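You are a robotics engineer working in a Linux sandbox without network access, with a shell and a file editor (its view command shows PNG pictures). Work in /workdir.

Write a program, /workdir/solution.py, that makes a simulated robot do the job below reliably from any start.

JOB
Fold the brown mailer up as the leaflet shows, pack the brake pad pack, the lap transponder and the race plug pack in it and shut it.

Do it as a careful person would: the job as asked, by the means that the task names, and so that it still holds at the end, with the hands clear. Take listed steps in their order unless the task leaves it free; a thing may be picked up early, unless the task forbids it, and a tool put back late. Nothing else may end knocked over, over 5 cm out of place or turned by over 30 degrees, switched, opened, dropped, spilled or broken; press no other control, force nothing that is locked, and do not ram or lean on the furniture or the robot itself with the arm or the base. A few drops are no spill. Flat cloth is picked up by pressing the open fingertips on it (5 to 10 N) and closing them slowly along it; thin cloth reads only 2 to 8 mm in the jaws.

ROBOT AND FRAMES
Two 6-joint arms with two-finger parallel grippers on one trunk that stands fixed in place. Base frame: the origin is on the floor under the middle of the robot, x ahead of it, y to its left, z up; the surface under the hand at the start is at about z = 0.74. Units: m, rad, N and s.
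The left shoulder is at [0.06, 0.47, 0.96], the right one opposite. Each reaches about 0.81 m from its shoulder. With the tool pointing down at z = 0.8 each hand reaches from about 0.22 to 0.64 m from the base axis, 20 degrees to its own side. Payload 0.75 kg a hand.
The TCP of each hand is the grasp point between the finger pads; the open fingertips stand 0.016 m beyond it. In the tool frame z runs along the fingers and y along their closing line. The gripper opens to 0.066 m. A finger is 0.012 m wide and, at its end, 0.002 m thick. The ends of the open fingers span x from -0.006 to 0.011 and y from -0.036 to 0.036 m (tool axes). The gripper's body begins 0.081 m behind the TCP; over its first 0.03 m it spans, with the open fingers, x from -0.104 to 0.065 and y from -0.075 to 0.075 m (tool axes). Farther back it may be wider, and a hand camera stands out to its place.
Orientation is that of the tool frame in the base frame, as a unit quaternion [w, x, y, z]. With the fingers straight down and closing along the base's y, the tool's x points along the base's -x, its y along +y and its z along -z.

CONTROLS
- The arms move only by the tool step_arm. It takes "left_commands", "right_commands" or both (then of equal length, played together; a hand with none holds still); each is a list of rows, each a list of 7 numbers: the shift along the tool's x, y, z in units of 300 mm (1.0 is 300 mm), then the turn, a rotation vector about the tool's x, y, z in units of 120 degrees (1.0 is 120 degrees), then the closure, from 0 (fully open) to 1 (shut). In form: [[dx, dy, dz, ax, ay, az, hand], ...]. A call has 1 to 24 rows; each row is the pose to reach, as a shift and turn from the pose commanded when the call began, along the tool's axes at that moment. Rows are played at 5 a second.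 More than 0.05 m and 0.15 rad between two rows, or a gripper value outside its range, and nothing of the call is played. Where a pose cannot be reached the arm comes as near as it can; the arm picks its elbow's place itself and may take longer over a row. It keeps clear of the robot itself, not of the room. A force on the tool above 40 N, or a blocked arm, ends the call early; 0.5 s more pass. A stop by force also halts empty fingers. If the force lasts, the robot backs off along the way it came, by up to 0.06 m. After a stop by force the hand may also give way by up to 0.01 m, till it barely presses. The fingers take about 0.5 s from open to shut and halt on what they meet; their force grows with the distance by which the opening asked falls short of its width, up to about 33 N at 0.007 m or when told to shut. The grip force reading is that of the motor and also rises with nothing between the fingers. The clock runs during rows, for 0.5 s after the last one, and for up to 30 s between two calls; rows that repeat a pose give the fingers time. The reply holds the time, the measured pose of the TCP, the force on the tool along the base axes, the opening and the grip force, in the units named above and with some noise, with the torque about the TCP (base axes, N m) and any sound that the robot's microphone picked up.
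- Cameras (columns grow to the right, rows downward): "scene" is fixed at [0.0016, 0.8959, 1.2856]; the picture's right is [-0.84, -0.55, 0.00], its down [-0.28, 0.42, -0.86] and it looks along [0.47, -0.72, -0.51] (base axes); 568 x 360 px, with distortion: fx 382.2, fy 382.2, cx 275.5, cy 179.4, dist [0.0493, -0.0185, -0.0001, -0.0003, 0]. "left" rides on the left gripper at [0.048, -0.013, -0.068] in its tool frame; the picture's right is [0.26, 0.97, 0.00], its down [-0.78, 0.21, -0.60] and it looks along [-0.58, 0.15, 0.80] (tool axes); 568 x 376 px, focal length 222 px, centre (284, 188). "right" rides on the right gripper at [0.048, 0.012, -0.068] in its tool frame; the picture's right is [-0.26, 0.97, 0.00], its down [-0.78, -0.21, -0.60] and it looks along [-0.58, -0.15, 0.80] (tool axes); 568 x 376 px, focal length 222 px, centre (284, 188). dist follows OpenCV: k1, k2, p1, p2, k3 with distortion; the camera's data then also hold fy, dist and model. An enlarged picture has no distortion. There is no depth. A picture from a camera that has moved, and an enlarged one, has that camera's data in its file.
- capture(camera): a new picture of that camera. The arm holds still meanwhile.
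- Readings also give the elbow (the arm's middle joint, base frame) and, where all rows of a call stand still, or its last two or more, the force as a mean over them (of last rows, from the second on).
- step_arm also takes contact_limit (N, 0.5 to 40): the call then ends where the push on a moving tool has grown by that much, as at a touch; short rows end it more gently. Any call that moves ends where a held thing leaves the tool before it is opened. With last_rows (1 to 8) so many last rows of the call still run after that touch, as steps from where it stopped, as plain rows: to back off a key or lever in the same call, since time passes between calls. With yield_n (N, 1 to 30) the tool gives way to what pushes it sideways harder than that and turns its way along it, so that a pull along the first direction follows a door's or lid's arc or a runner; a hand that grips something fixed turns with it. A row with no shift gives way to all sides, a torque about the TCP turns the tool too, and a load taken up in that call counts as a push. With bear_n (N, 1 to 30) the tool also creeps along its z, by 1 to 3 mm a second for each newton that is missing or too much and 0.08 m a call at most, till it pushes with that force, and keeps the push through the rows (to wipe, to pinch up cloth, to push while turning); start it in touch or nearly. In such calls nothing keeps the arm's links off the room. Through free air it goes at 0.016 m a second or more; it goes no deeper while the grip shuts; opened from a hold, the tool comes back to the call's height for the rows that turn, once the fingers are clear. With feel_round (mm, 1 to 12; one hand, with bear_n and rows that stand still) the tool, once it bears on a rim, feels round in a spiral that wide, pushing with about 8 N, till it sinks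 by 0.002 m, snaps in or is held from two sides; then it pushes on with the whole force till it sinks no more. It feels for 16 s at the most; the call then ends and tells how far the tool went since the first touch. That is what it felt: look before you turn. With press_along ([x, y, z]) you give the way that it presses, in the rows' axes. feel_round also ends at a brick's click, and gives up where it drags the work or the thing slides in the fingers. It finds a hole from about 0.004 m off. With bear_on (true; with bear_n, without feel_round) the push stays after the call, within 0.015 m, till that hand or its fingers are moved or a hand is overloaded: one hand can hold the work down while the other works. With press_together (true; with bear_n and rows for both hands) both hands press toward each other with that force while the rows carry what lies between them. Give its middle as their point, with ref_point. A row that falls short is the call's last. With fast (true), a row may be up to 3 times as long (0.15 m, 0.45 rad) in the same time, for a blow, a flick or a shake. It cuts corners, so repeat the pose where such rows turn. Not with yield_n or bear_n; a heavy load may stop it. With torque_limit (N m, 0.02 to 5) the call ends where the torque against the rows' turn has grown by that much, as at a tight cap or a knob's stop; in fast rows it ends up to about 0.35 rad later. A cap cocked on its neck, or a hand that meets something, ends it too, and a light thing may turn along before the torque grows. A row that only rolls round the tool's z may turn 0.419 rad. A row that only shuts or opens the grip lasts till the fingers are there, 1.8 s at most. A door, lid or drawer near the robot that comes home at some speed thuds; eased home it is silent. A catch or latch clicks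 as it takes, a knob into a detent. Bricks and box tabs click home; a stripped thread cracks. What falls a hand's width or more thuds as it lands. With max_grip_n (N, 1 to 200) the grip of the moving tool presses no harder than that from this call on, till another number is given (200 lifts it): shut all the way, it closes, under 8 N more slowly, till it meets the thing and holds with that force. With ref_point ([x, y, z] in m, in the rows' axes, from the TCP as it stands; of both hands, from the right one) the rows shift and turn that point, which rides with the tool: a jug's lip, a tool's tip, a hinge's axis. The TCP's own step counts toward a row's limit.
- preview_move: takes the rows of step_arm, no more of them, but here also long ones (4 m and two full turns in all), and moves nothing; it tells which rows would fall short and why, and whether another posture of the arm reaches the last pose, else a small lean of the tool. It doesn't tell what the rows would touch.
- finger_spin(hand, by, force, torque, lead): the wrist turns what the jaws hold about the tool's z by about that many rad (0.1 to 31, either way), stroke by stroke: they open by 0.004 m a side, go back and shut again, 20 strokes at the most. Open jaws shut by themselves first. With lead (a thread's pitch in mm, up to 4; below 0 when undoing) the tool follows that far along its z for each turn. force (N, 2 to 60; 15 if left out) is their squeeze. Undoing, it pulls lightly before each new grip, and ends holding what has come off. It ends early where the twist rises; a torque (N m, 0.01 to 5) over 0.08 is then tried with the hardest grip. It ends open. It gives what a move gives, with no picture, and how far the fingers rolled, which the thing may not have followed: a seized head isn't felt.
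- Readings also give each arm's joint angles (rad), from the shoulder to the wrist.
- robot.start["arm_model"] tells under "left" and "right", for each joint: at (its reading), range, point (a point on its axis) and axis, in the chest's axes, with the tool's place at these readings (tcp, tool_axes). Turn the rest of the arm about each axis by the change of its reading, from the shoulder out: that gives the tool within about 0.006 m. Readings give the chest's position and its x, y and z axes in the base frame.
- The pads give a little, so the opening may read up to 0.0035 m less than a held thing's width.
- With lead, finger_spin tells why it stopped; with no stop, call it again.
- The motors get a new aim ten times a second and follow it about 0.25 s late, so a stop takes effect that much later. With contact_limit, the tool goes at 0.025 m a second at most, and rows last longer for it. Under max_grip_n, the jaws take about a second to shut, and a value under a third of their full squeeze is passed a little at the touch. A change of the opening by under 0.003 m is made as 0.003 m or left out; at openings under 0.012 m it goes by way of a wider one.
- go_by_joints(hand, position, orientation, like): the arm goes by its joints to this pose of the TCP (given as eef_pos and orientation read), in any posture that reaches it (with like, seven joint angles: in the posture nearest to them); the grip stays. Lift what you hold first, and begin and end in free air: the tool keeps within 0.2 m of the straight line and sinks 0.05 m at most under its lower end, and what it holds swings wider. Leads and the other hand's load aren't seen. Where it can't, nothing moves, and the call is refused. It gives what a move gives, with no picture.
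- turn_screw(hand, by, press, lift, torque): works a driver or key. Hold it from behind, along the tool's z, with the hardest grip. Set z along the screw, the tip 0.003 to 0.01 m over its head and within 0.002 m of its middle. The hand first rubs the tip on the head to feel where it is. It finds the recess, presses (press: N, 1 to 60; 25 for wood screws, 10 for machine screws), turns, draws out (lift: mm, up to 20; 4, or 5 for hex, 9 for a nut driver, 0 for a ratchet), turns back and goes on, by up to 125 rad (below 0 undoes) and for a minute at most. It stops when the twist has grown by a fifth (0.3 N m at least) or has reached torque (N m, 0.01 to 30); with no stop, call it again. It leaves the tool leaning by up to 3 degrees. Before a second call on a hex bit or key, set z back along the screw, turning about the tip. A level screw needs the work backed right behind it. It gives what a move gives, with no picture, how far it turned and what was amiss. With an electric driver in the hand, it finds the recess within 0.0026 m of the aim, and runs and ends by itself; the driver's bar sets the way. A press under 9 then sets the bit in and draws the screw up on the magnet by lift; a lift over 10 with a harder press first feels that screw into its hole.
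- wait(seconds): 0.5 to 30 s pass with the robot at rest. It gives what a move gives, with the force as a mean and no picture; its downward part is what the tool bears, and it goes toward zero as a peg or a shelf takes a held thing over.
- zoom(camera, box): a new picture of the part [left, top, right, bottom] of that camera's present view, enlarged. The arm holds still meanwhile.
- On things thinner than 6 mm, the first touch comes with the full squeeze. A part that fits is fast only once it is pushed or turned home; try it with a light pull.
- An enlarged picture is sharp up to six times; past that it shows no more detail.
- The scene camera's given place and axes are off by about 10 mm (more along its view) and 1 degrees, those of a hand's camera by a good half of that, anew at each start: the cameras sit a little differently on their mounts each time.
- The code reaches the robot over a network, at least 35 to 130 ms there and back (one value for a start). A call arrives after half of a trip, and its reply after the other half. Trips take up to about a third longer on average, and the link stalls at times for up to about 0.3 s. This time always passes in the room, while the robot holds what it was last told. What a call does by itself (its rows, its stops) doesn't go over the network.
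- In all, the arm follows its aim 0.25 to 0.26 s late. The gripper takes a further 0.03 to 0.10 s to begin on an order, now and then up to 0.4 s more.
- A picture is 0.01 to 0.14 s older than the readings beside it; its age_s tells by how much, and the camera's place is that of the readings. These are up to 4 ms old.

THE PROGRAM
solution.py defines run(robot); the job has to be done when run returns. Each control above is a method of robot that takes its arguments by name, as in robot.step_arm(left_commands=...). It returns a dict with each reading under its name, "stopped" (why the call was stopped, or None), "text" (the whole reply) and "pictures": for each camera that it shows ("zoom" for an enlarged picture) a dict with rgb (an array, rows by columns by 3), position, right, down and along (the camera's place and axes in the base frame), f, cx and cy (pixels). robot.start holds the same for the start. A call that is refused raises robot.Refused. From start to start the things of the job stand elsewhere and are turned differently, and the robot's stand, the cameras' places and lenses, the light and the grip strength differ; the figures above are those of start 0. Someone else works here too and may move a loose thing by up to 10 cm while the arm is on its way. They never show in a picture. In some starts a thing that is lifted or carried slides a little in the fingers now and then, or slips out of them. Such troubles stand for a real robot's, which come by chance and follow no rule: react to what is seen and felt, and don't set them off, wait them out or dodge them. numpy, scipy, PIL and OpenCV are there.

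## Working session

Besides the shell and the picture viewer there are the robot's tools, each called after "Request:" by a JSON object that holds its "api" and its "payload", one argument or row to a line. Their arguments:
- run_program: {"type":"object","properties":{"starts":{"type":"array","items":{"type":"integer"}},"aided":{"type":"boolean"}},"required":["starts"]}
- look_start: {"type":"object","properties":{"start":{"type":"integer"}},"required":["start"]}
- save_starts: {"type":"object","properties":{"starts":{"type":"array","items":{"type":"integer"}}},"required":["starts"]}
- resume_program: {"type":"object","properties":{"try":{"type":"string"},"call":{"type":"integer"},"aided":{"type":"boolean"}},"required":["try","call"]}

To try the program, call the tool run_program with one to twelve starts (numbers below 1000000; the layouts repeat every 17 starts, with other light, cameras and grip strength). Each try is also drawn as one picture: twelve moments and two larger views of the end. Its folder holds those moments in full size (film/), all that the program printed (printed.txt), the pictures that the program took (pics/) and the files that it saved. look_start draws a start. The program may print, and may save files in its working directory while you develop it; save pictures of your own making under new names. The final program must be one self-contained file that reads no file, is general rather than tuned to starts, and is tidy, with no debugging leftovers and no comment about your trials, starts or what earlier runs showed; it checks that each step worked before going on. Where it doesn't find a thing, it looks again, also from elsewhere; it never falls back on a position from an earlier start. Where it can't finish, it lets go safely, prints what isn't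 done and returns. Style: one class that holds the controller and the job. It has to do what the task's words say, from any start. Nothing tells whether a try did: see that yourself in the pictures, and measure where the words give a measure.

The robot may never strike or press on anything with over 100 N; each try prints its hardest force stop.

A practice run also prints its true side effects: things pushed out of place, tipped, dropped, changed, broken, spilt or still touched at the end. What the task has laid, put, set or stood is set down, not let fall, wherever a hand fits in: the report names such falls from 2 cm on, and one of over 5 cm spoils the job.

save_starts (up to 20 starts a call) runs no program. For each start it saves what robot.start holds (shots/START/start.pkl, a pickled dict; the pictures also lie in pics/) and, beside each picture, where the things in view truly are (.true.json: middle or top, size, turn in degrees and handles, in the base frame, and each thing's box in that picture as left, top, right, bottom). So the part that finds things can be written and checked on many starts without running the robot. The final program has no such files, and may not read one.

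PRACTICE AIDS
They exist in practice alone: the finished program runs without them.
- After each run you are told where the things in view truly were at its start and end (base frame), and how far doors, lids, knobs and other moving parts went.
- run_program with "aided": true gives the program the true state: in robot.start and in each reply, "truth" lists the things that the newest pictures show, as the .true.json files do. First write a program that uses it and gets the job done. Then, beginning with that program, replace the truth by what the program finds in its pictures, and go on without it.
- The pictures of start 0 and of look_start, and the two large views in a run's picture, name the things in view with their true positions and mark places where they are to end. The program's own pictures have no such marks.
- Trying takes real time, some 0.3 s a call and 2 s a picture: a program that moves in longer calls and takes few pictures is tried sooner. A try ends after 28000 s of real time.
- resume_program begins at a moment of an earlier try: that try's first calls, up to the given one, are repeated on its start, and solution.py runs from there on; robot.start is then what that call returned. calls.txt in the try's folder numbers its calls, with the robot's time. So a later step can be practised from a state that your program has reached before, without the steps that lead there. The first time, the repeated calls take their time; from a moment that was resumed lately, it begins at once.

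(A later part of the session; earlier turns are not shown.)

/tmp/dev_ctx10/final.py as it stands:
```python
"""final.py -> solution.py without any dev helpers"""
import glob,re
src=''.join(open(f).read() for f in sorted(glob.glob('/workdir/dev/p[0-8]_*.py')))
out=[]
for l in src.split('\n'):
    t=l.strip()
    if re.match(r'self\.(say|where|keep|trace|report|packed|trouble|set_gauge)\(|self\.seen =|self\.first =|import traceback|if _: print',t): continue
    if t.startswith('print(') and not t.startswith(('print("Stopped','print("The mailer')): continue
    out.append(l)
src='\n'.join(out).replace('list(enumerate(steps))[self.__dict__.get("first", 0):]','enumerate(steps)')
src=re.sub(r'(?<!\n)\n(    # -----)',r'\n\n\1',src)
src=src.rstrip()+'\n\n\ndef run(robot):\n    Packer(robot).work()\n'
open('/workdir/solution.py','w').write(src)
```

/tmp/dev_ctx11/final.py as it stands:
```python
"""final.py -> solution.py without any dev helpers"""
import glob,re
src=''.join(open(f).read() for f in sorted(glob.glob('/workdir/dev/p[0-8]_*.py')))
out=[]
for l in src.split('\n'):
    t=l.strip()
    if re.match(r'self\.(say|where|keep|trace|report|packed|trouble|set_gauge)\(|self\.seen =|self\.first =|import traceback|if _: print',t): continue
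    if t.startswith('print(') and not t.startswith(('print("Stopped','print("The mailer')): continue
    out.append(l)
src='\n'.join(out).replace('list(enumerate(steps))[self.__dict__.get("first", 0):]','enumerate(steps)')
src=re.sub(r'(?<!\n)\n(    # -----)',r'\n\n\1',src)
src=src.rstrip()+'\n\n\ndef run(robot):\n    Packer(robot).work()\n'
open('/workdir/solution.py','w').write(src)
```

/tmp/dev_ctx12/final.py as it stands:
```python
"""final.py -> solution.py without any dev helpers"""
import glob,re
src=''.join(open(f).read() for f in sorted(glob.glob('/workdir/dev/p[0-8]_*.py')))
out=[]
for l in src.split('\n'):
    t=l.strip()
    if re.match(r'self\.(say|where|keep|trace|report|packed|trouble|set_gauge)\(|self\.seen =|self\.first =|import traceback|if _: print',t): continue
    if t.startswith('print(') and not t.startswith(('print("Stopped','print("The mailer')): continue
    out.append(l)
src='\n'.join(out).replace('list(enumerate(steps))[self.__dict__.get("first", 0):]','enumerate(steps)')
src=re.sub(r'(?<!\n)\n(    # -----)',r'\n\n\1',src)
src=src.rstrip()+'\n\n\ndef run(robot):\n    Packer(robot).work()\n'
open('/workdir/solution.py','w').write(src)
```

Request:
{"api": "run_program", "payload": {
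  "starts": [3017,3018,3019,3020,3021,3022,3023,3024,3025],
  "aided": true
}}

```text
start 3017: the program ran to its end; ended at 858 s after 469 calls; force stops 0; side effects: none; picture: runs/077_start3017/film.png
truly, at the start (base frame, m): brown mailer middle [0.371, -0.079, 0.741], turned -109.0 degrees; brake pad pack middle [0.504, 0.258, 0.748], turned -168.0 degrees; brown mailer inside top [0.374, -0.08, 0.743], turned -109.0 degrees; lap transponder middle [0.604, -0.308, 0.749], turned -151.0 degrees; race plug pack middle [0.42, -0.351, 0.751], turned 123.0 degrees; brown mailer right back ear middle [0.412, -0.208, 0.741], turned to 0.0 degrees (shut 90.0, open 0.0); brown mailer right inner wall middle [0.31, -0.252, 0.741], turned to 0.0 degrees (shut 90.0, open 0.0); brown mailer right wall top middle [0.321, -0.221, 0.741], turned to 0.0 degrees (shut 90.0, open 0.0); brown mailer right outer wall middle [0.332, -0.19, 0.741], turned to -0.0 degrees (shut 90.0, open 0.0); brown mailer right lid wing middle [0.495, -0.227, 0.741], turned to 0.0 degrees (shut 90.0, open 0.0); brown mailer left front ear middle [0.329, 0.051, 0.741], turned to -0.0 degrees (shut 90.0, open 0.0); brown mailer left wall top middle [0.42, 0.064, 0.741], turned to 0.0 degrees (shut 90.0, open 0.0); brown mailer left outer wall middle [0.409, 0.033, 0.741], turned to -0.0 degrees (shut 90.0, open 0.0); brown mailer left inner wall middle [0.431, 0.094, 0.741], turned to 0.0 degrees (shut 90.0, open 0.0); brown mailer back wall middle [0.45, -0.106, 0.741], turned to -0.0 degrees (shut 90.0, open 0.0); brown mailer right front ear middle [0.257, -0.154, 0.741], turned to -0.0 degrees (shut 90.0, open 0.0)
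truly, at the end (base frame, m): brown mailer middle [0.386, -0.006, 0.741], turned -88.0 degrees; brown mailer left wall top middle [0.384, 0.079, 0.801], turned to 80.8 degrees (shut 90.0, open 0.0); brown mailer right wall top middle [0.388, -0.091, 0.801], turned to 81.0 degrees (shut 90.0, open 0.0); brown mailer left outer wall middle [0.384, 0.083, 0.771], turned to 89.6 degrees (shut 90.0, open 0.0); brown mailer left inner wall middle [0.384, 0.075, 0.773], turned to 98.4 degrees (shut 90.0, open 0.0); brown mailer left lid wing middle [0.385, 0.07, 0.777], turned to 91.9 degrees (shut 90.0, open 0.0); brown mailer right outer wall middle [0.389, -0.094, 0.771], turned to 89.6 degrees (shut 90.0, open 0.0); brown mailer right inner wall middle [0.388, -0.087, 0.773], turned to 98.2 degrees (shut 90.0, open 0.0); brown mailer lid middle [0.386, -0.006, 0.798], turned to 91.3 degrees (shut 90.0, open 0.0); brown mailer front wall middle [0.332, -0.007, 0.771], turned to 89.2 degrees (shut 90.0, open 0.0); brown mailer tuck flap middle [0.335, -0.007, 0.77], turned to 88.2 degrees (shut 90.0, open 0.0); brown mailer back wall middle [0.439, -0.004, 0.771], turned to 91.1 degrees (shut 90.0, open 0.0)
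truly, parts that move: brown mailer right back ear turns from 90 (shut) to 0 (open) degrees: 0 at the start, -27 to 158.6 on the way, 89.5 at the end; brown mailer right inner wall turns from 90 (shut) to 0 (open) degrees: 0 at the start, 0 to 106.4 on the way, 98.2 at the end; brown mailer right wall top turns from 90 (shut) to 0 (open) degrees: 0 at the start, -0.4 to 98.5 on the way, 81 at the end; brown mailer right outer wall turns from 90 (shut) to 0 (open) degrees: -0 at the start, -0 to 90.5 on the way, 89.6 at the end; brown mailer right lid wing turns from 90 (shut) to 0 (open) degrees: 0 at the start, 0 to 156.6 on the way, 92.4 at the end; brown mailer left front ear turns from 90 (shut) to 0 (open) degrees: -0 at the start, -40.4 to 158.6 on the way, 89.8 at the end; brown mailer left wall top turns from 90 (shut) to 0 (open) degrees: 0 at the start, -0.5 to 98.5 on the way, 80.8 at the end; brown mailer left outer wall turns from 90 (shut) to 0 (open) degrees: -0 at the start, -0 to 90.4 on the way, 89.6 at the end
The mailer is folded, packed and shut.

start 3018: the program ran to its end; ended at 892 s after 478 calls; force stops 0; side effects: none; picture: runs/077_start3018/film.png
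truly, at the start (base frame, m): brown mailer middle [0.289, -0.092, 0.741], turned -91.0 degrees; brake pad pack middle [0.464, 0.287, 0.748], turned 44.0 degrees; brown mailer inside top [0.293, -0.092, 0.743], turned -91.0 degrees; lap transponder middle [0.386, -0.411, 0.749], turned -176.0 degrees; race plug pack middle [0.273, -0.49, 0.751], turned -62.0 degrees; brown mailer right inner wall middle [0.286, -0.275, 0.741], turned to 0.0 degrees (shut 90.0, open 0.0); brown mailer left outer wall middle [0.291, 0.026, 0.741], turned to -0.0 degrees (shut 90.0, open 0.0); brown mailer left wall top middle [0.292, 0.059, 0.741], turned to 0.0 degrees (shut 90.0, open 0.0); brown mailer left front ear middle [0.209, 0.018, 0.741], turned to -0.0 degrees (shut 90.0, open 0.0); brown mailer left inner wall middle [0.293, 0.091, 0.741], turned to 0.0 degrees (shut 90.0, open 0.0); brown mailer left back ear middle [0.373, 0.016, 0.741], turned to 0.0 degrees (shut 90.0, open 0.0); brown mailer right wall top middle [0.287, -0.243, 0.741], turned to 0.0 degrees (shut 90.0, open 0.0); brown mailer right back ear middle [0.37, -0.202, 0.741], turned to 0.0 degrees (shut 90.0, open 0.0); brown mailer front wall middle [0.206, -0.09, 0.741], turned to -0.0 degrees (shut 90.0, open 0.0); brown mailer back wall middle [0.373, -0.093, 0.741], turned to -0.0 degrees (shut 90.0, open 0.0); brown mailer right outer wall middle [0.287, -0.21, 0.741], turned to -0.0 degrees (shut 90.0, open 0.0)
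truly, at the end (base frame, m): brown mailer middle [0.383, -0.002, 0.741], turned -90.0 degrees; brown mailer left wall top middle [0.383, 0.083, 0.801], turned to 81.1 degrees (shut 90.0, open 0.0); brown mailer right wall top middle [0.383, -0.087, 0.801], turned to 81.0 degrees (shut 90.0, open 0.0); brown mailer left outer wall middle [0.383, 0.087, 0.771], turned to 89.6 degrees (shut 90.0, open 0.0); brown mailer right outer wall middle [0.383, -0.09, 0.771], turned to 89.6 degrees (shut 90.0, open 0.0); brown mailer left inner wall middle [0.383, 0.08, 0.773], turned to 98.1 degrees (shut 90.0, open 0.0); brown mailer left lid wing middle [0.384, 0.074, 0.777], turned to 92.3 degrees (shut 90.0, open 0.0); brown mailer right lid wing middle [0.384, -0.078, 0.777], turned to 91.3 degrees (shut 90.0, open 0.0); brown mailer right inner wall middle [0.383, -0.083, 0.773], turned to 98.3 degrees (shut 90.0, open 0.0); brown mailer lid middle [0.384, -0.002, 0.798], turned to 91.2 degrees (shut 90.0, open 0.0); brown mailer front wall middle [0.329, -0.002, 0.771], turned to 89.3 degrees (shut 90.0, open 0.0); brown mailer tuck flap middle [0.332, -0.002, 0.77], turned to 88.3 degrees (shut 90.0, open 0.0); brown mailer back wall middle [0.437, -0.002, 0.771], turned to 91.1 degrees (shut 90.0, open 0.0)
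truly, parts that move: brown mailer right inner wall turns from 90 (shut) to 0 (open) degrees: 0 at the start, 0 to 105.2 on the way, 98.3 at the end; brown mailer left outer wall turns from 90 (shut) to 0 (open) degrees: -0 at the start, -0 to 90.4 on the way, 89.6 at the end; brown mailer left wall top turns from 90 (shut) to 0 (open) degrees: 0 at the start, -0.4 to 98.8 on the way, 81.1 at the end; brown mailer left front ear turns from 90 (shut) to 0 (open) degrees: -0 at the start, -43.4 to 158.7 on the way, 89.9 at the end; brown mailer left inner wall turns from 90 (shut) to 0 (open) degrees: 0 at the start, 0 to 104.6 on the way, 98.1 at the end; brown mailer left back ear turns from 90 (shut) to 0 (open) degrees: 0 at the start, -27.6 to 159.6 on the way, 89.9 at the end; brown mailer right wall top turns from 90 (shut) to 0 (open) degrees: 0 at the start, -0.5 to 98.1 on the way, 81 at the end; brown mailer right back ear turns from 90 (shut) to 0 (open) degrees: 0 at the start, -27.6 to 157.7 on the way, 89.5 at the end
The mailer is folded, packed and shut.

start 3019: the program ran to its end; ended at 905 s after 497 calls; force stops 0; side effects: none; picture: runs/077_start3019/film.png
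truly, at the start (base frame, m): brown mailer middle [0.313, 0.008, 0.741], turned -106.0 degrees; brake pad pack middle [0.423, 0.289, 0.748], turned 158.0 degrees; brown mailer inside top [0.316, 0.007, 0.743], turned -106.0 degrees; lap transponder middle [0.517, -0.174, 0.749], turned -13.0 degrees; race plug pack middle [0.397, -0.292, 0.751], turned 153.0 degrees; brown mailer left outer wall middle [0.346, 0.122, 0.741], turned to -0.0 degrees (shut 90.0, open 0.0); brown mailer left wall top middle [0.355, 0.153, 0.741], turned to 0.0 degrees (shut 90.0, open 0.0); brown mailer right back ear middle [0.361, -0.119, 0.741], turned to 0.0 degrees (shut 90.0, open 0.0); brown mailer right wall top middle [0.27, -0.137, 0.741], turned to 0.0 degrees (shut 90.0, open 0.0); brown mailer right outer wall middle [0.28, -0.105, 0.741], turned to -0.0 degrees (shut 90.0, open 0.0); brown mailer left front ear middle [0.264, 0.136, 0.741], turned to -0.0 degrees (shut 90.0, open 0.0); brown mailer left inner wall middle [0.364, 0.184, 0.741], turned to 0.0 degrees (shut 90.0, open 0.0); brown mailer right inner wall middle [0.261, -0.167, 0.741], turned to 0.0 degrees (shut 90.0, open 0.0); brown mailer left back ear middle [0.422, 0.089, 0.741], turned to 0.0 degrees (shut 90.0, open 0.0); brown mailer right lid wing middle [0.444, -0.133, 0.741], turned to 0.0 degrees (shut 90.0, open 0.0); brown mailer front wall middle [0.233, 0.032, 0.741], turned to 0.0 degrees (shut 90.0, open 0.0)
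truly, at the end (base frame, m): brown mailer middle [0.38, 0.0, 0.741], turned -89.0 degrees; brown mailer left wall top middle [0.378, 0.085, 0.801], turned to 80.8 degrees (shut 90.0, open 0.0); brown mailer right wall top middle [0.383, -0.085, 0.801], turned to 81.3 degrees (shut 90.0, open 0.0); brown mailer left outer wall middle [0.378, 0.088, 0.771], turned to 89.6 degrees (shut 90.0, open 0.0); brown mailer left inner wall middle [0.378, 0.081, 0.773], turned to 98.4 degrees (shut 90.0, open 0.0); brown mailer right outer wall middle [0.383, -0.089, 0.771], turned to 89.6 degrees (shut 90.0, open 0.0); brown mailer right inner wall middle [0.383, -0.082, 0.773], turned to 97.9 degrees (shut 90.0, open 0.0); brown mailer lid middle [0.381, 0.0, 0.798], turned to 91.2 degrees (shut 90.0, open 0.0); brown mailer front wall middle [0.326, -0.002, 0.771], turned to 89.2 degrees (shut 90.0, open 0.0); brown mailer back wall middle [0.434, 0.001, 0.771], turned to 91.2 degrees (shut 90.0, open 0.0); mailer leaflet middle [0.739, -0.04, 0.873], turned -100.0 degrees
truly, parts that move: brown mailer left outer wall turns from 90 (shut) to 0 (open) degrees: -0 at the start, -0 to 90.4 on the way, 89.6 at the end; brown mailer left wall top turns from 90 (shut) to 0 (open) degrees: 0 at the start, -0.4 to 98.4 on the way, 80.8 at the end; brown mailer right back ear turns from 90 (shut) to 0 (open) degrees: 0 at the start, -28.6 to 159.5 on the way, 89.5 at the end; brown mailer right wall top turns from 90 (shut) to 0 (open) degrees: 0 at the start, -0.4 to 98.1 on the way, 81.3 at the end; brown mailer right outer wall turns from 90 (shut) to 0 (open) degrees: -0 at the start, -0 to 90.4 on the way, 89.6 at the end; brown mailer left front ear turns from 90 (shut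) to 0 (open) degrees: -0 at the start, -33.1 to 159 on the way, 89.7 at the end; brown mailer left inner wall turns from 90 (shut) to 0 (open) degrees: 0 at the start, 0 to 101.3 on the way, 98.4 at the end; brown mailer right inner wall turns from 90 (shut) to 0 (open) degrees: 0 at the start, 0 to 104.2 on the way, 97.9 at the end
The mailer is folded, packed and shut.

start 3020: the program ran to its end; ended at 912 s after 491 calls; force stops 0; side effects: none; picture: runs/077_start3020/film.png
truly, at the start (base frame, m): brown mailer middle [0.362, 0.023, 0.741], turned -63.0 degrees; brake pad pack middle [0.442, 0.347, 0.748], turned -152.0 degrees; brown mailer inside top [0.366, 0.025, 0.743], turned -63.0 degrees; lap transponder middle [0.511, -0.215, 0.749], turned -81.0 degrees; race plug pack middle [0.331, -0.394, 0.751], turned -152.0 degrees; brown mailer left outer wall middle [0.309, 0.128, 0.741], turned to -0.0 degrees (shut 90.0, open 0.0); brown mailer left back ear middle [0.386, 0.157, 0.741], turned to 0.0 degrees (shut 90.0, open 0.0); brown mailer back wall middle [0.437, 0.061, 0.741], turned to -0.0 degrees (shut 90.0, open 0.0); brown mailer left wall top middle [0.294, 0.158, 0.741], turned to 0.0 degrees (shut 90.0, open 0.0); brown mailer left front ear middle [0.24, 0.083, 0.741], turned to -0.0 degrees (shut 90.0, open 0.0); brown mailer front wall middle [0.288, -0.015, 0.741], turned to 0.0 degrees (shut 90.0, open 0.0); brown mailer left inner wall middle [0.279, 0.186, 0.741], turned to 0.0 degrees (shut 90.0, open 0.0); brown mailer right front ear middle [0.338, -0.111, 0.741], turned to -0.0 degrees (shut 90.0, open 0.0); brown mailer right inner wall middle [0.445, -0.14, 0.741], turned to 0.0 degrees (shut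 90.0, open 0.0); brown mailer left lid wing middle [0.466, 0.186, 0.741], turned to 0.0 degrees (shut 90.0, open 0.0); brown mailer lid middle [0.51, 0.098, 0.741], turned to -0.0 degrees (shut 90.0, open 0.0)
truly, at the end (base frame, m): brown mailer middle [0.377, -0.001, 0.741], turned -89.0 degrees; brown mailer left wall top middle [0.377, 0.084, 0.801], turned to 80.9 degrees (shut 90.0, open 0.0); brown mailer right wall top middle [0.378, -0.086, 0.801], turned to 80.2 degrees (shut 90.0, open 0.0); brown mailer left outer wall middle [0.377, 0.088, 0.771], turned to 89.6 degrees (shut 90.0, open 0.0); brown mailer left inner wall middle [0.377, 0.08, 0.773], turned to 98.3 degrees (shut 90.0, open 0.0); brown mailer right outer wall middle [0.378, -0.089, 0.771], turned to 89.6 degrees (shut 90.0, open 0.0); brown mailer right inner wall middle [0.378, -0.082, 0.773], turned to 99.0 degrees (shut 90.0, open 0.0); brown mailer lid middle [0.378, -0.001, 0.798], turned to 91.3 degrees (shut 90.0, open 0.0); brown mailer front wall middle [0.323, -0.001, 0.771], turned to 89.2 degrees (shut 90.0, open 0.0); brown mailer tuck flap middle [0.326, -0.001, 0.77], turned to 88.3 degrees (shut 90.0, open 0.0); brown mailer back wall middle [0.431, 0.0, 0.771], turned to 91.2 degrees (shut 90.0, open 0.0)
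truly, parts that move: brown mailer left outer wall turns from 90 (shut) to 0 (open) degrees: -0 at the start, -0 to 90.4 on the way, 89.6 at the end; brown mailer left back ear turns from 90 (shut) to 0 (open) degrees: 0 at the start, -24.5 to 159.2 on the way, 89.5 at the end; brown mailer back wall turns from 90 (shut) to 0 (open) degrees: -0 at the start, -0 to 146.8 on the way, 91.2 at the end; brown mailer left wall top turns from 90 (shut) to 0 (open) degrees: 0 at the start, -0.5 to 98.3 on the way, 80.9 at the end; brown mailer left front ear turns from 90 (shut) to 0 (open) degrees: -0 at the start, -40.9 to 158.7 on the way, 89.6 at the end; brown mailer front wall turns from 90 (shut) to 0 (open) degrees: 0 at the start, 0 to 150 on the way, 89.2 at the end; brown mailer left inner wall turns from 90 (shut) to 0 (open) degrees: 0 at the start, 0 to 100.7 on the way, 98.3 at the end; brown mailer right front ear turns from 90 (shut) to 0 (open) degrees: -0 at the start, -40.9 to 159.9 on the way, 89.5 at the end
The mailer is folded, packed and shut.

start 3021: the program ran to its end; ended at 878 s after 481 calls; force stops 0; side effects: none; picture: runs/077_start3021/film.png
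truly, at the start (base frame, m): brown mailer middle [0.344, 0.044, 0.741], turned -107.0 degrees; brake pad pack middle [0.38, 0.339, 0.748], turned 122.0 degrees; brown mailer inside top [0.348, 0.043, 0.743], turned -107.0 degrees; lap transponder middle [0.403, -0.258, 0.749], turned 148.0 degrees; race plug pack middle [0.564, -0.339, 0.751], turned -107.0 degrees; brown mailer right inner wall middle [0.29, -0.131, 0.741], turned to 0.0 degrees (shut 90.0, open 0.0); brown mailer right wall top middle [0.3, -0.1, 0.741], turned to 0.0 degrees (shut 90.0, open 0.0); brown mailer right back ear middle [0.391, -0.084, 0.741], turned to 0.0 degrees (shut 90.0, open 0.0); brown mailer front wall middle [0.265, 0.069, 0.741], turned to 0.0 degrees (shut 90.0, open 0.0); brown mailer right outer wall middle [0.309, -0.068, 0.741], turned to -0.0 degrees (shut 90.0, open 0.0); brown mailer left outer wall middle [0.379, 0.157, 0.741], turned to -0.0 degrees (shut 90.0, open 0.0); brown mailer right lid wing middle [0.474, -0.099, 0.741], turned to 0.0 degrees (shut 90.0, open 0.0); brown mailer left front ear middle [0.298, 0.172, 0.741], turned to -0.0 degrees (shut 90.0, open 0.0); brown mailer back wall middle [0.424, 0.02, 0.741], turned to -0.0 degrees (shut 90.0, open 0.0); brown mailer left wall top middle [0.389, 0.189, 0.741], turned to 0.0 degrees (shut 90.0, open 0.0); brown mailer left back ear middle [0.455, 0.124, 0.741], turned to 0.0 degrees (shut 90.0, open 0.0)
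truly, at the end (base frame, m): brown mailer middle [0.379, -0.002, 0.741], turned -88.0 degrees; brown mailer left wall top middle [0.377, 0.083, 0.801], turned to 81.1 degrees (shut 90.0, open 0.0); brown mailer right wall top middle [0.382, -0.087, 0.801], turned to 80.8 degrees (shut 90.0, open 0.0); brown mailer left outer wall middle [0.377, 0.087, 0.771], turned to 89.6 degrees (shut 90.0, open 0.0); brown mailer left inner wall middle [0.377, 0.079, 0.773], turned to 98.2 degrees (shut 90.0, open 0.0); brown mailer right outer wall middle [0.382, -0.09, 0.771], turned to 89.6 degrees (shut 90.0, open 0.0); brown mailer left lid wing middle [0.378, 0.074, 0.777], turned to 92.1 degrees (shut 90.0, open 0.0); brown mailer right inner wall middle [0.382, -0.083, 0.773], turned to 98.4 degrees (shut 90.0, open 0.0); brown mailer right lid wing middle [0.382, -0.079, 0.777], turned to 90.9 degrees (shut 90.0, open 0.0); brown mailer lid middle [0.38, -0.002, 0.798], turned to 91.4 degrees (shut 90.0, open 0.0); brown mailer front wall middle [0.325, -0.003, 0.771], turned to 89.3 degrees (shut 90.0, open 0.0); brown mailer tuck flap middle [0.328, -0.003, 0.77], turned to 88.1 degrees (shut 90.0, open 0.0); brown mailer back wall middle [0.433, 0.0, 0.771], turned to 91.0 degrees (shut 90.0, open 0.0)
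truly, parts that move: brown mailer right inner wall turns from 90 (shut) to 0 (open) degrees: 0 at the start, 0 to 101.2 on the way, 98.4 at the end; brown mailer right wall top turns from 90 (shut) to 0 (open) degrees: 0 at the start, -0.4 to 98.6 on the way, 80.8 at the end; brown mailer right back ear turns from 90 (shut) to 0 (open) degrees: 0 at the start, -28 to 158.1 on the way, 89.5 at the end; brown mailer front wall turns from 90 (shut) to 0 (open) degrees: 0 at the start, 0 to 149.1 on the way, 89.3 at the end; brown mailer right outer wall turns from 90 (shut) to 0 (open) degrees: -0 at the start, -0.1 to 90.4 on the way, 89.6 at the end; brown mailer left outer wall turns from 90 (shut) to 0 (open) degrees: -0 at the start, -0 to 90.4 on the way, 89.6 at the end; brown mailer right lid wing turns from 90 (shut) to 0 (open) degrees: 0 at the start, -0.5 to 156 on the way, 90.9 at the end; brown mailer left front ear turns from 90 (shut) to 0 (open) degrees: -0 at the start, -37.1 to 160.4 on the way, 89.5 at the end
TROUBLE #336 time: 619.5 | stopped in row 1 (left hand): the held thing left the tool; the commanded pose is now the measured one
SLIPPED brake pad pack 336 [-340.   11.   36.]
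The mailer is folded, packed and shut.

start 3022: the program ran to its end; ended at 883 s after 488 calls; force stops 0; side effects: none; picture: runs/077_start3022/film.png
truly, at the start (base frame, m): brown mailer middle [0.332, -0.048, 0.741], turned -109.0 degrees; brake pad pack middle [0.39, 0.221, 0.748], turned 121.0 degrees; brown mailer inside top [0.336, -0.049, 0.743], turned -109.0 degrees; lap transponder middle [0.36, -0.365, 0.749], turned 113.0 degrees; race plug pack middle [0.387, -0.457, 0.751], turned -20.0 degrees; brown mailer right back ear middle [0.375, -0.177, 0.741], turned to 0.0 degrees (shut 90.0, open 0.0); brown mailer right inner wall middle [0.273, -0.222, 0.741], turned to 0.0 degrees (shut 90.0, open 0.0); brown mailer right lid wing middle [0.458, -0.194, 0.741], turned to 0.0 degrees (shut 90.0, open 0.0); brown mailer right wall top middle [0.284, -0.191, 0.741], turned to 0.0 degrees (shut 90.0, open 0.0); brown mailer right outer wall middle [0.294, -0.16, 0.741], turned to -0.0 degrees (shut 90.0, open 0.0); brown mailer front wall middle [0.253, -0.021, 0.741], turned to 0.0 degrees (shut 90.0, open 0.0); brown mailer back wall middle [0.411, -0.075, 0.741], turned to -0.0 degrees (shut 90.0, open 0.0); brown mailer left front ear middle [0.289, 0.081, 0.741], turned to -0.0 degrees (shut 90.0, open 0.0); brown mailer lid middle [0.489, -0.101, 0.741], turned to -0.0 degrees (shut 90.0, open 0.0); brown mailer right front ear middle [0.219, -0.125, 0.741], turned to -0.0 degrees (shut 90.0, open 0.0); brown mailer left outer wall middle [0.37, 0.064, 0.741], turned to -0.0 degrees (shut 90.0, open 0.0)
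truly, at the end (base frame, m): brown mailer middle [0.391, -0.001, 0.741], turned -89.0 degrees; brown mailer left wall top middle [0.39, 0.084, 0.801], turned to 81.3 degrees (shut 90.0, open 0.0); brown mailer right wall top middle [0.392, -0.086, 0.801], turned to 80.9 degrees (shut 90.0, open 0.0); brown mailer left outer wall middle [0.39, 0.088, 0.771], turned to 89.6 degrees (shut 90.0, open 0.0); brown mailer left lid wing middle [0.391, 0.075, 0.777], turned to 92.8 degrees (shut 90.0, open 0.0); brown mailer left inner wall middle [0.39, 0.081, 0.773], turned to 98.0 degrees (shut 90.0, open 0.0); brown mailer right outer wall middle [0.392, -0.089, 0.771], turned to 89.6 degrees (shut 90.0, open 0.0); brown mailer right lid wing middle [0.392, -0.077, 0.777], turned to 91.6 degrees (shut 90.0, open 0.0); brown mailer right inner wall middle [0.392, -0.082, 0.773], turned to 98.3 degrees (shut 90.0, open 0.0); brown mailer lid middle [0.392, -0.001, 0.799], turned to 90.5 degrees (shut 90.0, open 0.0); brown mailer tuck flap middle [0.34, -0.001, 0.771], turned to 89.1 degrees (shut 90.0, open 0.0); brown mailer front wall middle [0.337, -0.001, 0.771], turned to 89.2 degrees (shut 90.0, open 0.0); brown mailer back wall middle [0.445, 0.0, 0.771], turned to 91.1 degrees (shut 90.0, open 0.0); mailer leaflet middle [0.703, -0.182, 0.873], turned -97.0 degrees
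truly, parts that move: brown mailer right back ear turns from 90 (shut) to 0 (open) degrees: 0 at the start, -27.8 to 161.5 on the way, 89.5 at the end; brown mailer right inner wall turns from 90 (shut) to 0 (open) degrees: 0 at the start, 0 to 101.7 on the way, 98.3 at the end; brown mailer right lid wing turns from 90 (shut) to 0 (open) degrees: 0 at the start, 0 to 159.6 on the way, 91.6 at the end; brown mailer right wall top turns from 90 (shut) to 0 (open) degrees: 0 at the start, -0.4 to 98.6 on the way, 80.9 at the end; brown mailer right outer wall turns from 90 (shut) to 0 (open) degrees: -0 at the start, -0.2 to 90.4 on the way, 89.6 at the end; brown mailer front wall turns from 90 (shut) to 0 (open) degrees: 0 at the start, 0 to 149.2 on the way, 89.2 at the end; brown mailer back wall turns from 90 (shut) to 0 (open) degrees: -0 at the start, -0 to 148.3 on the way, 91.1 at the end; brown mailer left front ear turns from 90 (shut) to 0 (open) degrees: -0 at the start, -37.6 to 158.9 on the way, 89.5 at the end
The mailer is folded, packed and shut.

start 3023: the program ran to its end; ended at 947 s after 502 calls; force stops 0; side effects: none; picture: runs/077_start3023/film.png
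truly, at the start (base frame, m): brown mailer middle [0.359, 0.072, 0.741], turned -78.0 degrees; brake pad pack middle [0.332, 0.325, 0.748], turned 167.0 degrees; brown mailer inside top [0.363, 0.072, 0.743], turned -78.0 degrees; lap transponder middle [0.446, -0.355, 0.749], turned 59.0 degrees; race plug pack middle [0.298, -0.264, 0.751], turned 153.0 degrees; brown mailer left outer wall middle [0.334, 0.187, 0.741], turned to -0.0 degrees (shut 90.0, open 0.0); brown mailer left back ear middle [0.417, 0.195, 0.741], turned to 0.0 degrees (shut 90.0, open 0.0); brown mailer left wall top middle [0.327, 0.219, 0.741], turned to 0.0 degrees (shut 90.0, open 0.0); brown mailer left inner wall middle [0.321, 0.251, 0.741], turned to 0.0 degrees (shut 90.0, open 0.0); brown mailer back wall middle [0.441, 0.089, 0.741], turned to -0.0 degrees (shut 90.0, open 0.0); brown mailer left front ear middle [0.256, 0.161, 0.741], turned to -0.0 degrees (shut 90.0, open 0.0); brown mailer left lid wing middle [0.501, 0.202, 0.741], turned to 0.0 degrees (shut 90.0, open 0.0); brown mailer right inner wall middle [0.397, -0.108, 0.741], turned to 0.0 degrees (shut 90.0, open 0.0); brown mailer right front ear middle [0.301, -0.052, 0.741], turned to -0.0 degrees (shut 90.0, open 0.0); brown mailer right wall top middle [0.39, -0.076, 0.741], turned to 0.0 degrees (shut 90.0, open 0.0); brown mailer right outer wall middle [0.383, -0.044, 0.741], turned to -0.0 degrees (shut 90.0, open 0.0)
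truly, at the end (base frame, m): brown mailer middle [0.378, -0.002, 0.741], turned -88.0 degrees; brown mailer left wall top middle [0.376, 0.083, 0.801], turned to 80.9 degrees (shut 90.0, open 0.0); brown mailer right wall top middle [0.381, -0.087, 0.801], turned to 80.7 degrees (shut 90.0, open 0.0); brown mailer left outer wall middle [0.376, 0.087, 0.771], turned to 89.6 degrees (shut 90.0, open 0.0); brown mailer right outer wall middle [0.381, -0.09, 0.771], turned to 89.6 degrees (shut 90.0, open 0.0); brown mailer left inner wall middle [0.376, 0.079, 0.773], turned to 98.3 degrees (shut 90.0, open 0.0); brown mailer left lid wing middle [0.377, 0.075, 0.777], turned to 90.8 degrees (shut 90.0, open 0.0); brown mailer right inner wall middle [0.381, -0.083, 0.773], turned to 98.5 degrees (shut 90.0, open 0.0); brown mailer lid middle [0.379, -0.002, 0.798], turned to 91.3 degrees (shut 90.0, open 0.0); brown mailer front wall middle [0.324, -0.003, 0.771], turned to 89.3 degrees (shut 90.0, open 0.0); brown mailer tuck flap middle [0.327, -0.003, 0.77], turned to 88.2 degrees (shut 90.0, open 0.0); brown mailer back wall middle [0.432, 0.0, 0.771], turned to 91.1 degrees (shut 90.0, open 0.0); mailer leaflet middle [0.77, -0.087, 0.873], turned -87.0 degrees
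truly, parts that move: brown mailer left outer wall turns from 90 (shut) to 0 (open) degrees: -0 at the start, -0 to 90.4 on the way, 89.6 at the end; brown mailer left back ear turns from 90 (shut) to 0 (open) degrees: 0 at the start, -22.3 to 157.3 on the way, 89.7 at the end; brown mailer left wall top turns from 90 (shut) to 0 (open) degrees: 0 at the start, -0.4 to 98.8 on the way, 80.9 at the end; brown mailer left inner wall turns from 90 (shut) to 0 (open) degrees: 0 at the start, 0 to 103.7 on the way, 98.3 at the end; brown mailer back wall turns from 90 (shut) to 0 (open) degrees: -0 at the start, -0 to 146 on the way, 91.1 at the end; brown mailer left front ear turns from 90 (shut) to 0 (open) degrees: -0 at the start, -44.7 to 159.8 on the way, 89.8 at the end; brown mailer left lid wing turns from 90 (shut) to 0 (open) degrees: 0 at the start, -0.9 to 154 on the way, 90.8 at the end; brown mailer right inner wall turns from 90 (shut) to 0 (open) degrees: 0 at the start, 0 to 102.4 on the way, 98.5 at the end
TROUBLE #338 time: 650.7 | stopped in row 3 (left hand): the held thing left the tool; the commanded pose is now the measured one
SLIPPED brake pad pack 338 [-361.  -38.   98.]
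TROUBLE #381 time: 712.6 | stopped (right hand): the held thing left the tool; the commanded pose is now the measured one
SLIPPED lap transponder 381 [353.  75. 100.]
The mailer is folded, packed and shut.

start 3024: the program ran to its end; ended at 857 s after 459 calls; force stops 0; side effects: none; picture: runs/077_start3024/film.png
truly, at the start (base frame, m): brown mailer middle [0.415, -0.14, 0.741], turned -20.0 degrees; brake pad pack middle [0.446, 0.355, 0.748], turned -161.0 degrees; brown mailer inside top [0.416, -0.136, 0.743], turned -20.0 degrees; lap transponder middle [0.511, -0.356, 0.749], turned -83.0 degrees; race plug pack middle [0.408, -0.334, 0.751], turned -162.0 degrees; brown mailer left lid wing middle [0.38, 0.05, 0.741], turned to 0.0 degrees (shut 90.0, open 0.0); brown mailer left back ear middle [0.341, -0.025, 0.741], turned to 0.0 degrees (shut 90.0, open 0.0); brown mailer lid middle [0.472, 0.015, 0.741], turned to -0.0 degrees (shut 90.0, open 0.0); brown mailer front wall middle [0.386, -0.218, 0.741], turned to 0.0 degrees (shut 90.0, open 0.0); brown mailer tuck flap middle [0.499, 0.089, 0.741], turned to -0.0 degrees (shut 90.0, open 0.0); brown mailer back wall middle [0.444, -0.061, 0.741], turned to -0.0 degrees (shut 90.0, open 0.0); brown mailer left front ear middle [0.285, -0.179, 0.741], turned to -0.0 degrees (shut 90.0, open 0.0); brown mailer left wall top middle [0.273, -0.088, 0.741], turned to 0.0 degrees (shut 90.0, open 0.0); brown mailer left outer wall middle [0.304, -0.099, 0.741], turned to -0.0 degrees (shut 90.0, open 0.0); brown mailer left inner wall middle [0.243, -0.077, 0.741], turned to 0.0 degrees (shut 90.0, open 0.0); brown mailer right front ear middle [0.489, -0.255, 0.741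], turned to -0.0 degrees (shut 90.0, open 0.0)
truly, at the end (base frame, m): brown mailer middle [0.374, 0.006, 0.741], turned -91.0 degrees; brown mailer left wall top middle [0.376, 0.092, 0.801], turned to 80.9 degrees (shut 90.0, open 0.0); brown mailer right wall top middle [0.373, -0.079, 0.801], turned to 81.1 degrees (shut 90.0, open 0.0); brown mailer left outer wall middle [0.376, 0.095, 0.771], turned to 89.6 degrees (shut 90.0, open 0.0); brown mailer right outer wall middle [0.373, -0.082, 0.771], turned to 89.6 degrees (shut 90.0, open 0.0); brown mailer left inner wall middle [0.376, 0.088, 0.773], turned to 98.3 degrees (shut 90.0, open 0.0); brown mailer left lid wing middle [0.377, 0.082, 0.777], turned to 92.4 degrees (shut 90.0, open 0.0); brown mailer right lid wing middle [0.374, -0.07, 0.777], turned to 91.3 degrees (shut 90.0, open 0.0); brown mailer right inner wall middle [0.373, -0.075, 0.773], turned to 98.1 degrees (shut 90.0, open 0.0); brown mailer lid middle [0.375, 0.006, 0.799], turned to 90.9 degrees (shut 90.0, open 0.0); brown mailer tuck flap middle [0.323, 0.007, 0.771], turned to 88.7 degrees (shut 90.0, open 0.0); brown mailer front wall middle [0.32, 0.007, 0.771], turned to 89.2 degrees (shut 90.0, open 0.0); brown mailer back wall middle [0.428, 0.005, 0.771], turned to 91.2 degrees (shut 90.0, open 0.0)
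truly, parts that move: brown mailer left lid wing turns from 90 (shut) to 0 (open) degrees: 0 at the start, 0 to 156.5 on the way, 92.4 at the end; brown mailer left back ear turns from 90 (shut) to 0 (open) degrees: 0 at the start, -28.2 to 160.7 on the way, 89.6 at the end; brown mailer lid turns from 90 (shut) to 0 (open) degrees: -0 at the start, -7.3 to 90.9 on the way, 90.9 at the end; brown mailer front wall turns from 90 (shut) to 0 (open) degrees: 0 at the start, 0 to 150.2 on the way, 89.2 at the end; brown mailer tuck flap turns from 90 (shut) to 0 (open) degrees: -0 at the start, -0.7 to 110.6 on the way, 88.7 at the end; brown mailer back wall turns from 90 (shut) to 0 (open) degrees: -0 at the start, -0 to 148.4 on the way, 91.2 at the end; brown mailer left front ear turns from 90 (shut) to 0 (open) degrees: -0 at the start, -41.5 to 158 on the way, 89.6 at the end; brown mailer left wall top turns from 90 (shut) to 0 (open) degrees: 0 at the start, -0.4 to 99 on the way, 80.9 at the end
The mailer is folded, packed and shut.

start 3025: the program ran to its end; ended at 889 s after 475 calls; force stops 0; side effects: none; picture: runs/077_start3025/film.png
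truly, at the start (base frame, m): brown mailer middle [0.333, 0.03, 0.741], turned -83.0 degrees; brake pad pack middle [0.388, 0.375, 0.748], turned 100.0 degrees; brown mailer inside top [0.337, 0.031, 0.743], turned -83.0 degrees; lap transponder middle [0.509, -0.126, 0.749], turned -85.0 degrees; race plug pack middle [0.438, -0.254, 0.751], turned 17.0 degrees; brown mailer right wall top middle [0.351, -0.12, 0.741], turned to 0.0 degrees (shut 90.0, open 0.0); brown mailer right outer wall middle [0.347, -0.087, 0.741], turned to -0.0 degrees (shut 90.0, open 0.0); brown mailer right inner wall middle [0.355, -0.152, 0.741], turned to 0.0 degrees (shut 90.0, open 0.0); brown mailer right front ear middle [0.265, -0.087, 0.741], turned to -0.0 degrees (shut 90.0, open 0.0); brown mailer right back ear middle [0.428, -0.068, 0.741], turned to 0.0 degrees (shut 90.0, open 0.0); brown mailer front wall middle [0.251, 0.02, 0.741], turned to 0.0 degrees (shut 90.0, open 0.0); brown mailer left outer wall middle [0.319, 0.147, 0.741], turned to -0.0 degrees (shut 90.0, open 0.0); brown mailer left wall top middle [0.315, 0.18, 0.741], turned to 0.0 degrees (shut 90.0, open 0.0); brown mailer back wall middle [0.416, 0.04, 0.741], turned to -0.0 degrees (shut 90.0, open 0.0); brown mailer left back ear middle [0.402, 0.148, 0.741], turned to 0.0 degrees (shut 90.0, open 0.0); brown mailer left inner wall middle [0.311, 0.212, 0.741], turned to 0.0 degrees (shut 90.0, open 0.0)
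truly, at the end (base frame, m): brown mailer middle [0.383, -0.002, 0.741], turned -90.0 degrees; brown mailer left wall top middle [0.383, 0.083, 0.801], turned to 81.0 degrees (shut 90.0, open 0.0); brown mailer right wall top middle [0.382, -0.087, 0.801], turned to 80.9 degrees (shut 90.0, open 0.0); brown mailer left outer wall middle [0.383, 0.087, 0.771], turned to 89.6 degrees (shut 90.0, open 0.0); brown mailer left inner wall middle [0.383, 0.08, 0.773], turned to 98.2 degrees (shut 90.0, open 0.0); brown mailer left lid wing middle [0.384, 0.074, 0.777], turned to 92.0 degrees (shut 90.0, open 0.0); brown mailer right outer wall middle [0.382, -0.09, 0.771], turned to 89.6 degrees (shut 90.0, open 0.0); brown mailer right inner wall middle [0.382, -0.083, 0.773], turned to 98.3 degrees (shut 90.0, open 0.0); brown mailer right lid wing middle [0.383, -0.077, 0.777], turned to 93.6 degrees (shut 90.0, open 0.0); brown mailer lid middle [0.383, -0.002, 0.798], turned to 91.4 degrees (shut 90.0, open 0.0); brown mailer front wall middle [0.328, -0.002, 0.771], turned to 89.3 degrees (shut 90.0, open 0.0); brown mailer tuck flap middle [0.331, -0.002, 0.77], turned to 88.1 degrees (shut 90.0, open 0.0); brown mailer back wall middle [0.436, -0.002, 0.771], turned to 91.1 degrees (shut 90.0, open 0.0); mailer leaflet middle [0.762, 0.073, 0.873], turned -78.0 degrees
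truly, parts that move: brown mailer right wall top turns from 90 (shut) to 0 (open) degrees: 0 at the start, -0.4 to 98.6 on the way, 80.9 at the end; brown mailer right outer wall turns from 90 (shut) to 0 (open) degrees: -0 at the start, -0 to 90.4 on the way, 89.6 at the end; brown mailer right inner wall turns from 90 (shut) to 0 (open) degrees: 0 at the start, 0 to 108.9 on the way, 98.3 at the end; brown mailer right front ear turns from 90 (shut) to 0 (open) degrees: -0 at the start, -39.9 to 160.6 on the way, 89.5 at the end; brown mailer right back ear turns from 90 (shut) to 0 (open) degrees: 0 at the start, -28.5 to 159.4 on the way, 89.5 at the end; brown mailer front wall turns from 90 (shut) to 0 (open) degrees: 0 at the start, 0 to 149.7 on the way, 89.3 at the end; brown mailer left outer wall turns from 90 (shut) to 0 (open) degrees: -0 at the start, -0 to 90.4 on the way, 89.6 at the end; brown mailer left wall top turns from 90 (shut) to 0 (open) degrees: 0 at the start, -0.4 to 98.4 on the way, 81 at the end
The mailer is folded, packed and shut.
```

```bash
cd /workdir && sh dev/keep.sh 077; cp solution.py /tmp/solution_dev_077.py; python3 dev/final.py && python3 dev/lint.py; wc -l solution.py; grep -n "print(\|self.where\|self.say\|truth\|aided\|open(\|pickle" solution.py
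```

```text
bad call hold 1646
bad call come 1681
bad call hold 1959
unused __init__
unused run
2091 solution.py
2085:                print("Stopped: %s. Not done: %s." % (reason, "; ".join(name for name, _ in steps[number:])))
2087:        print("The mailer is folded, packed and shut.")
```

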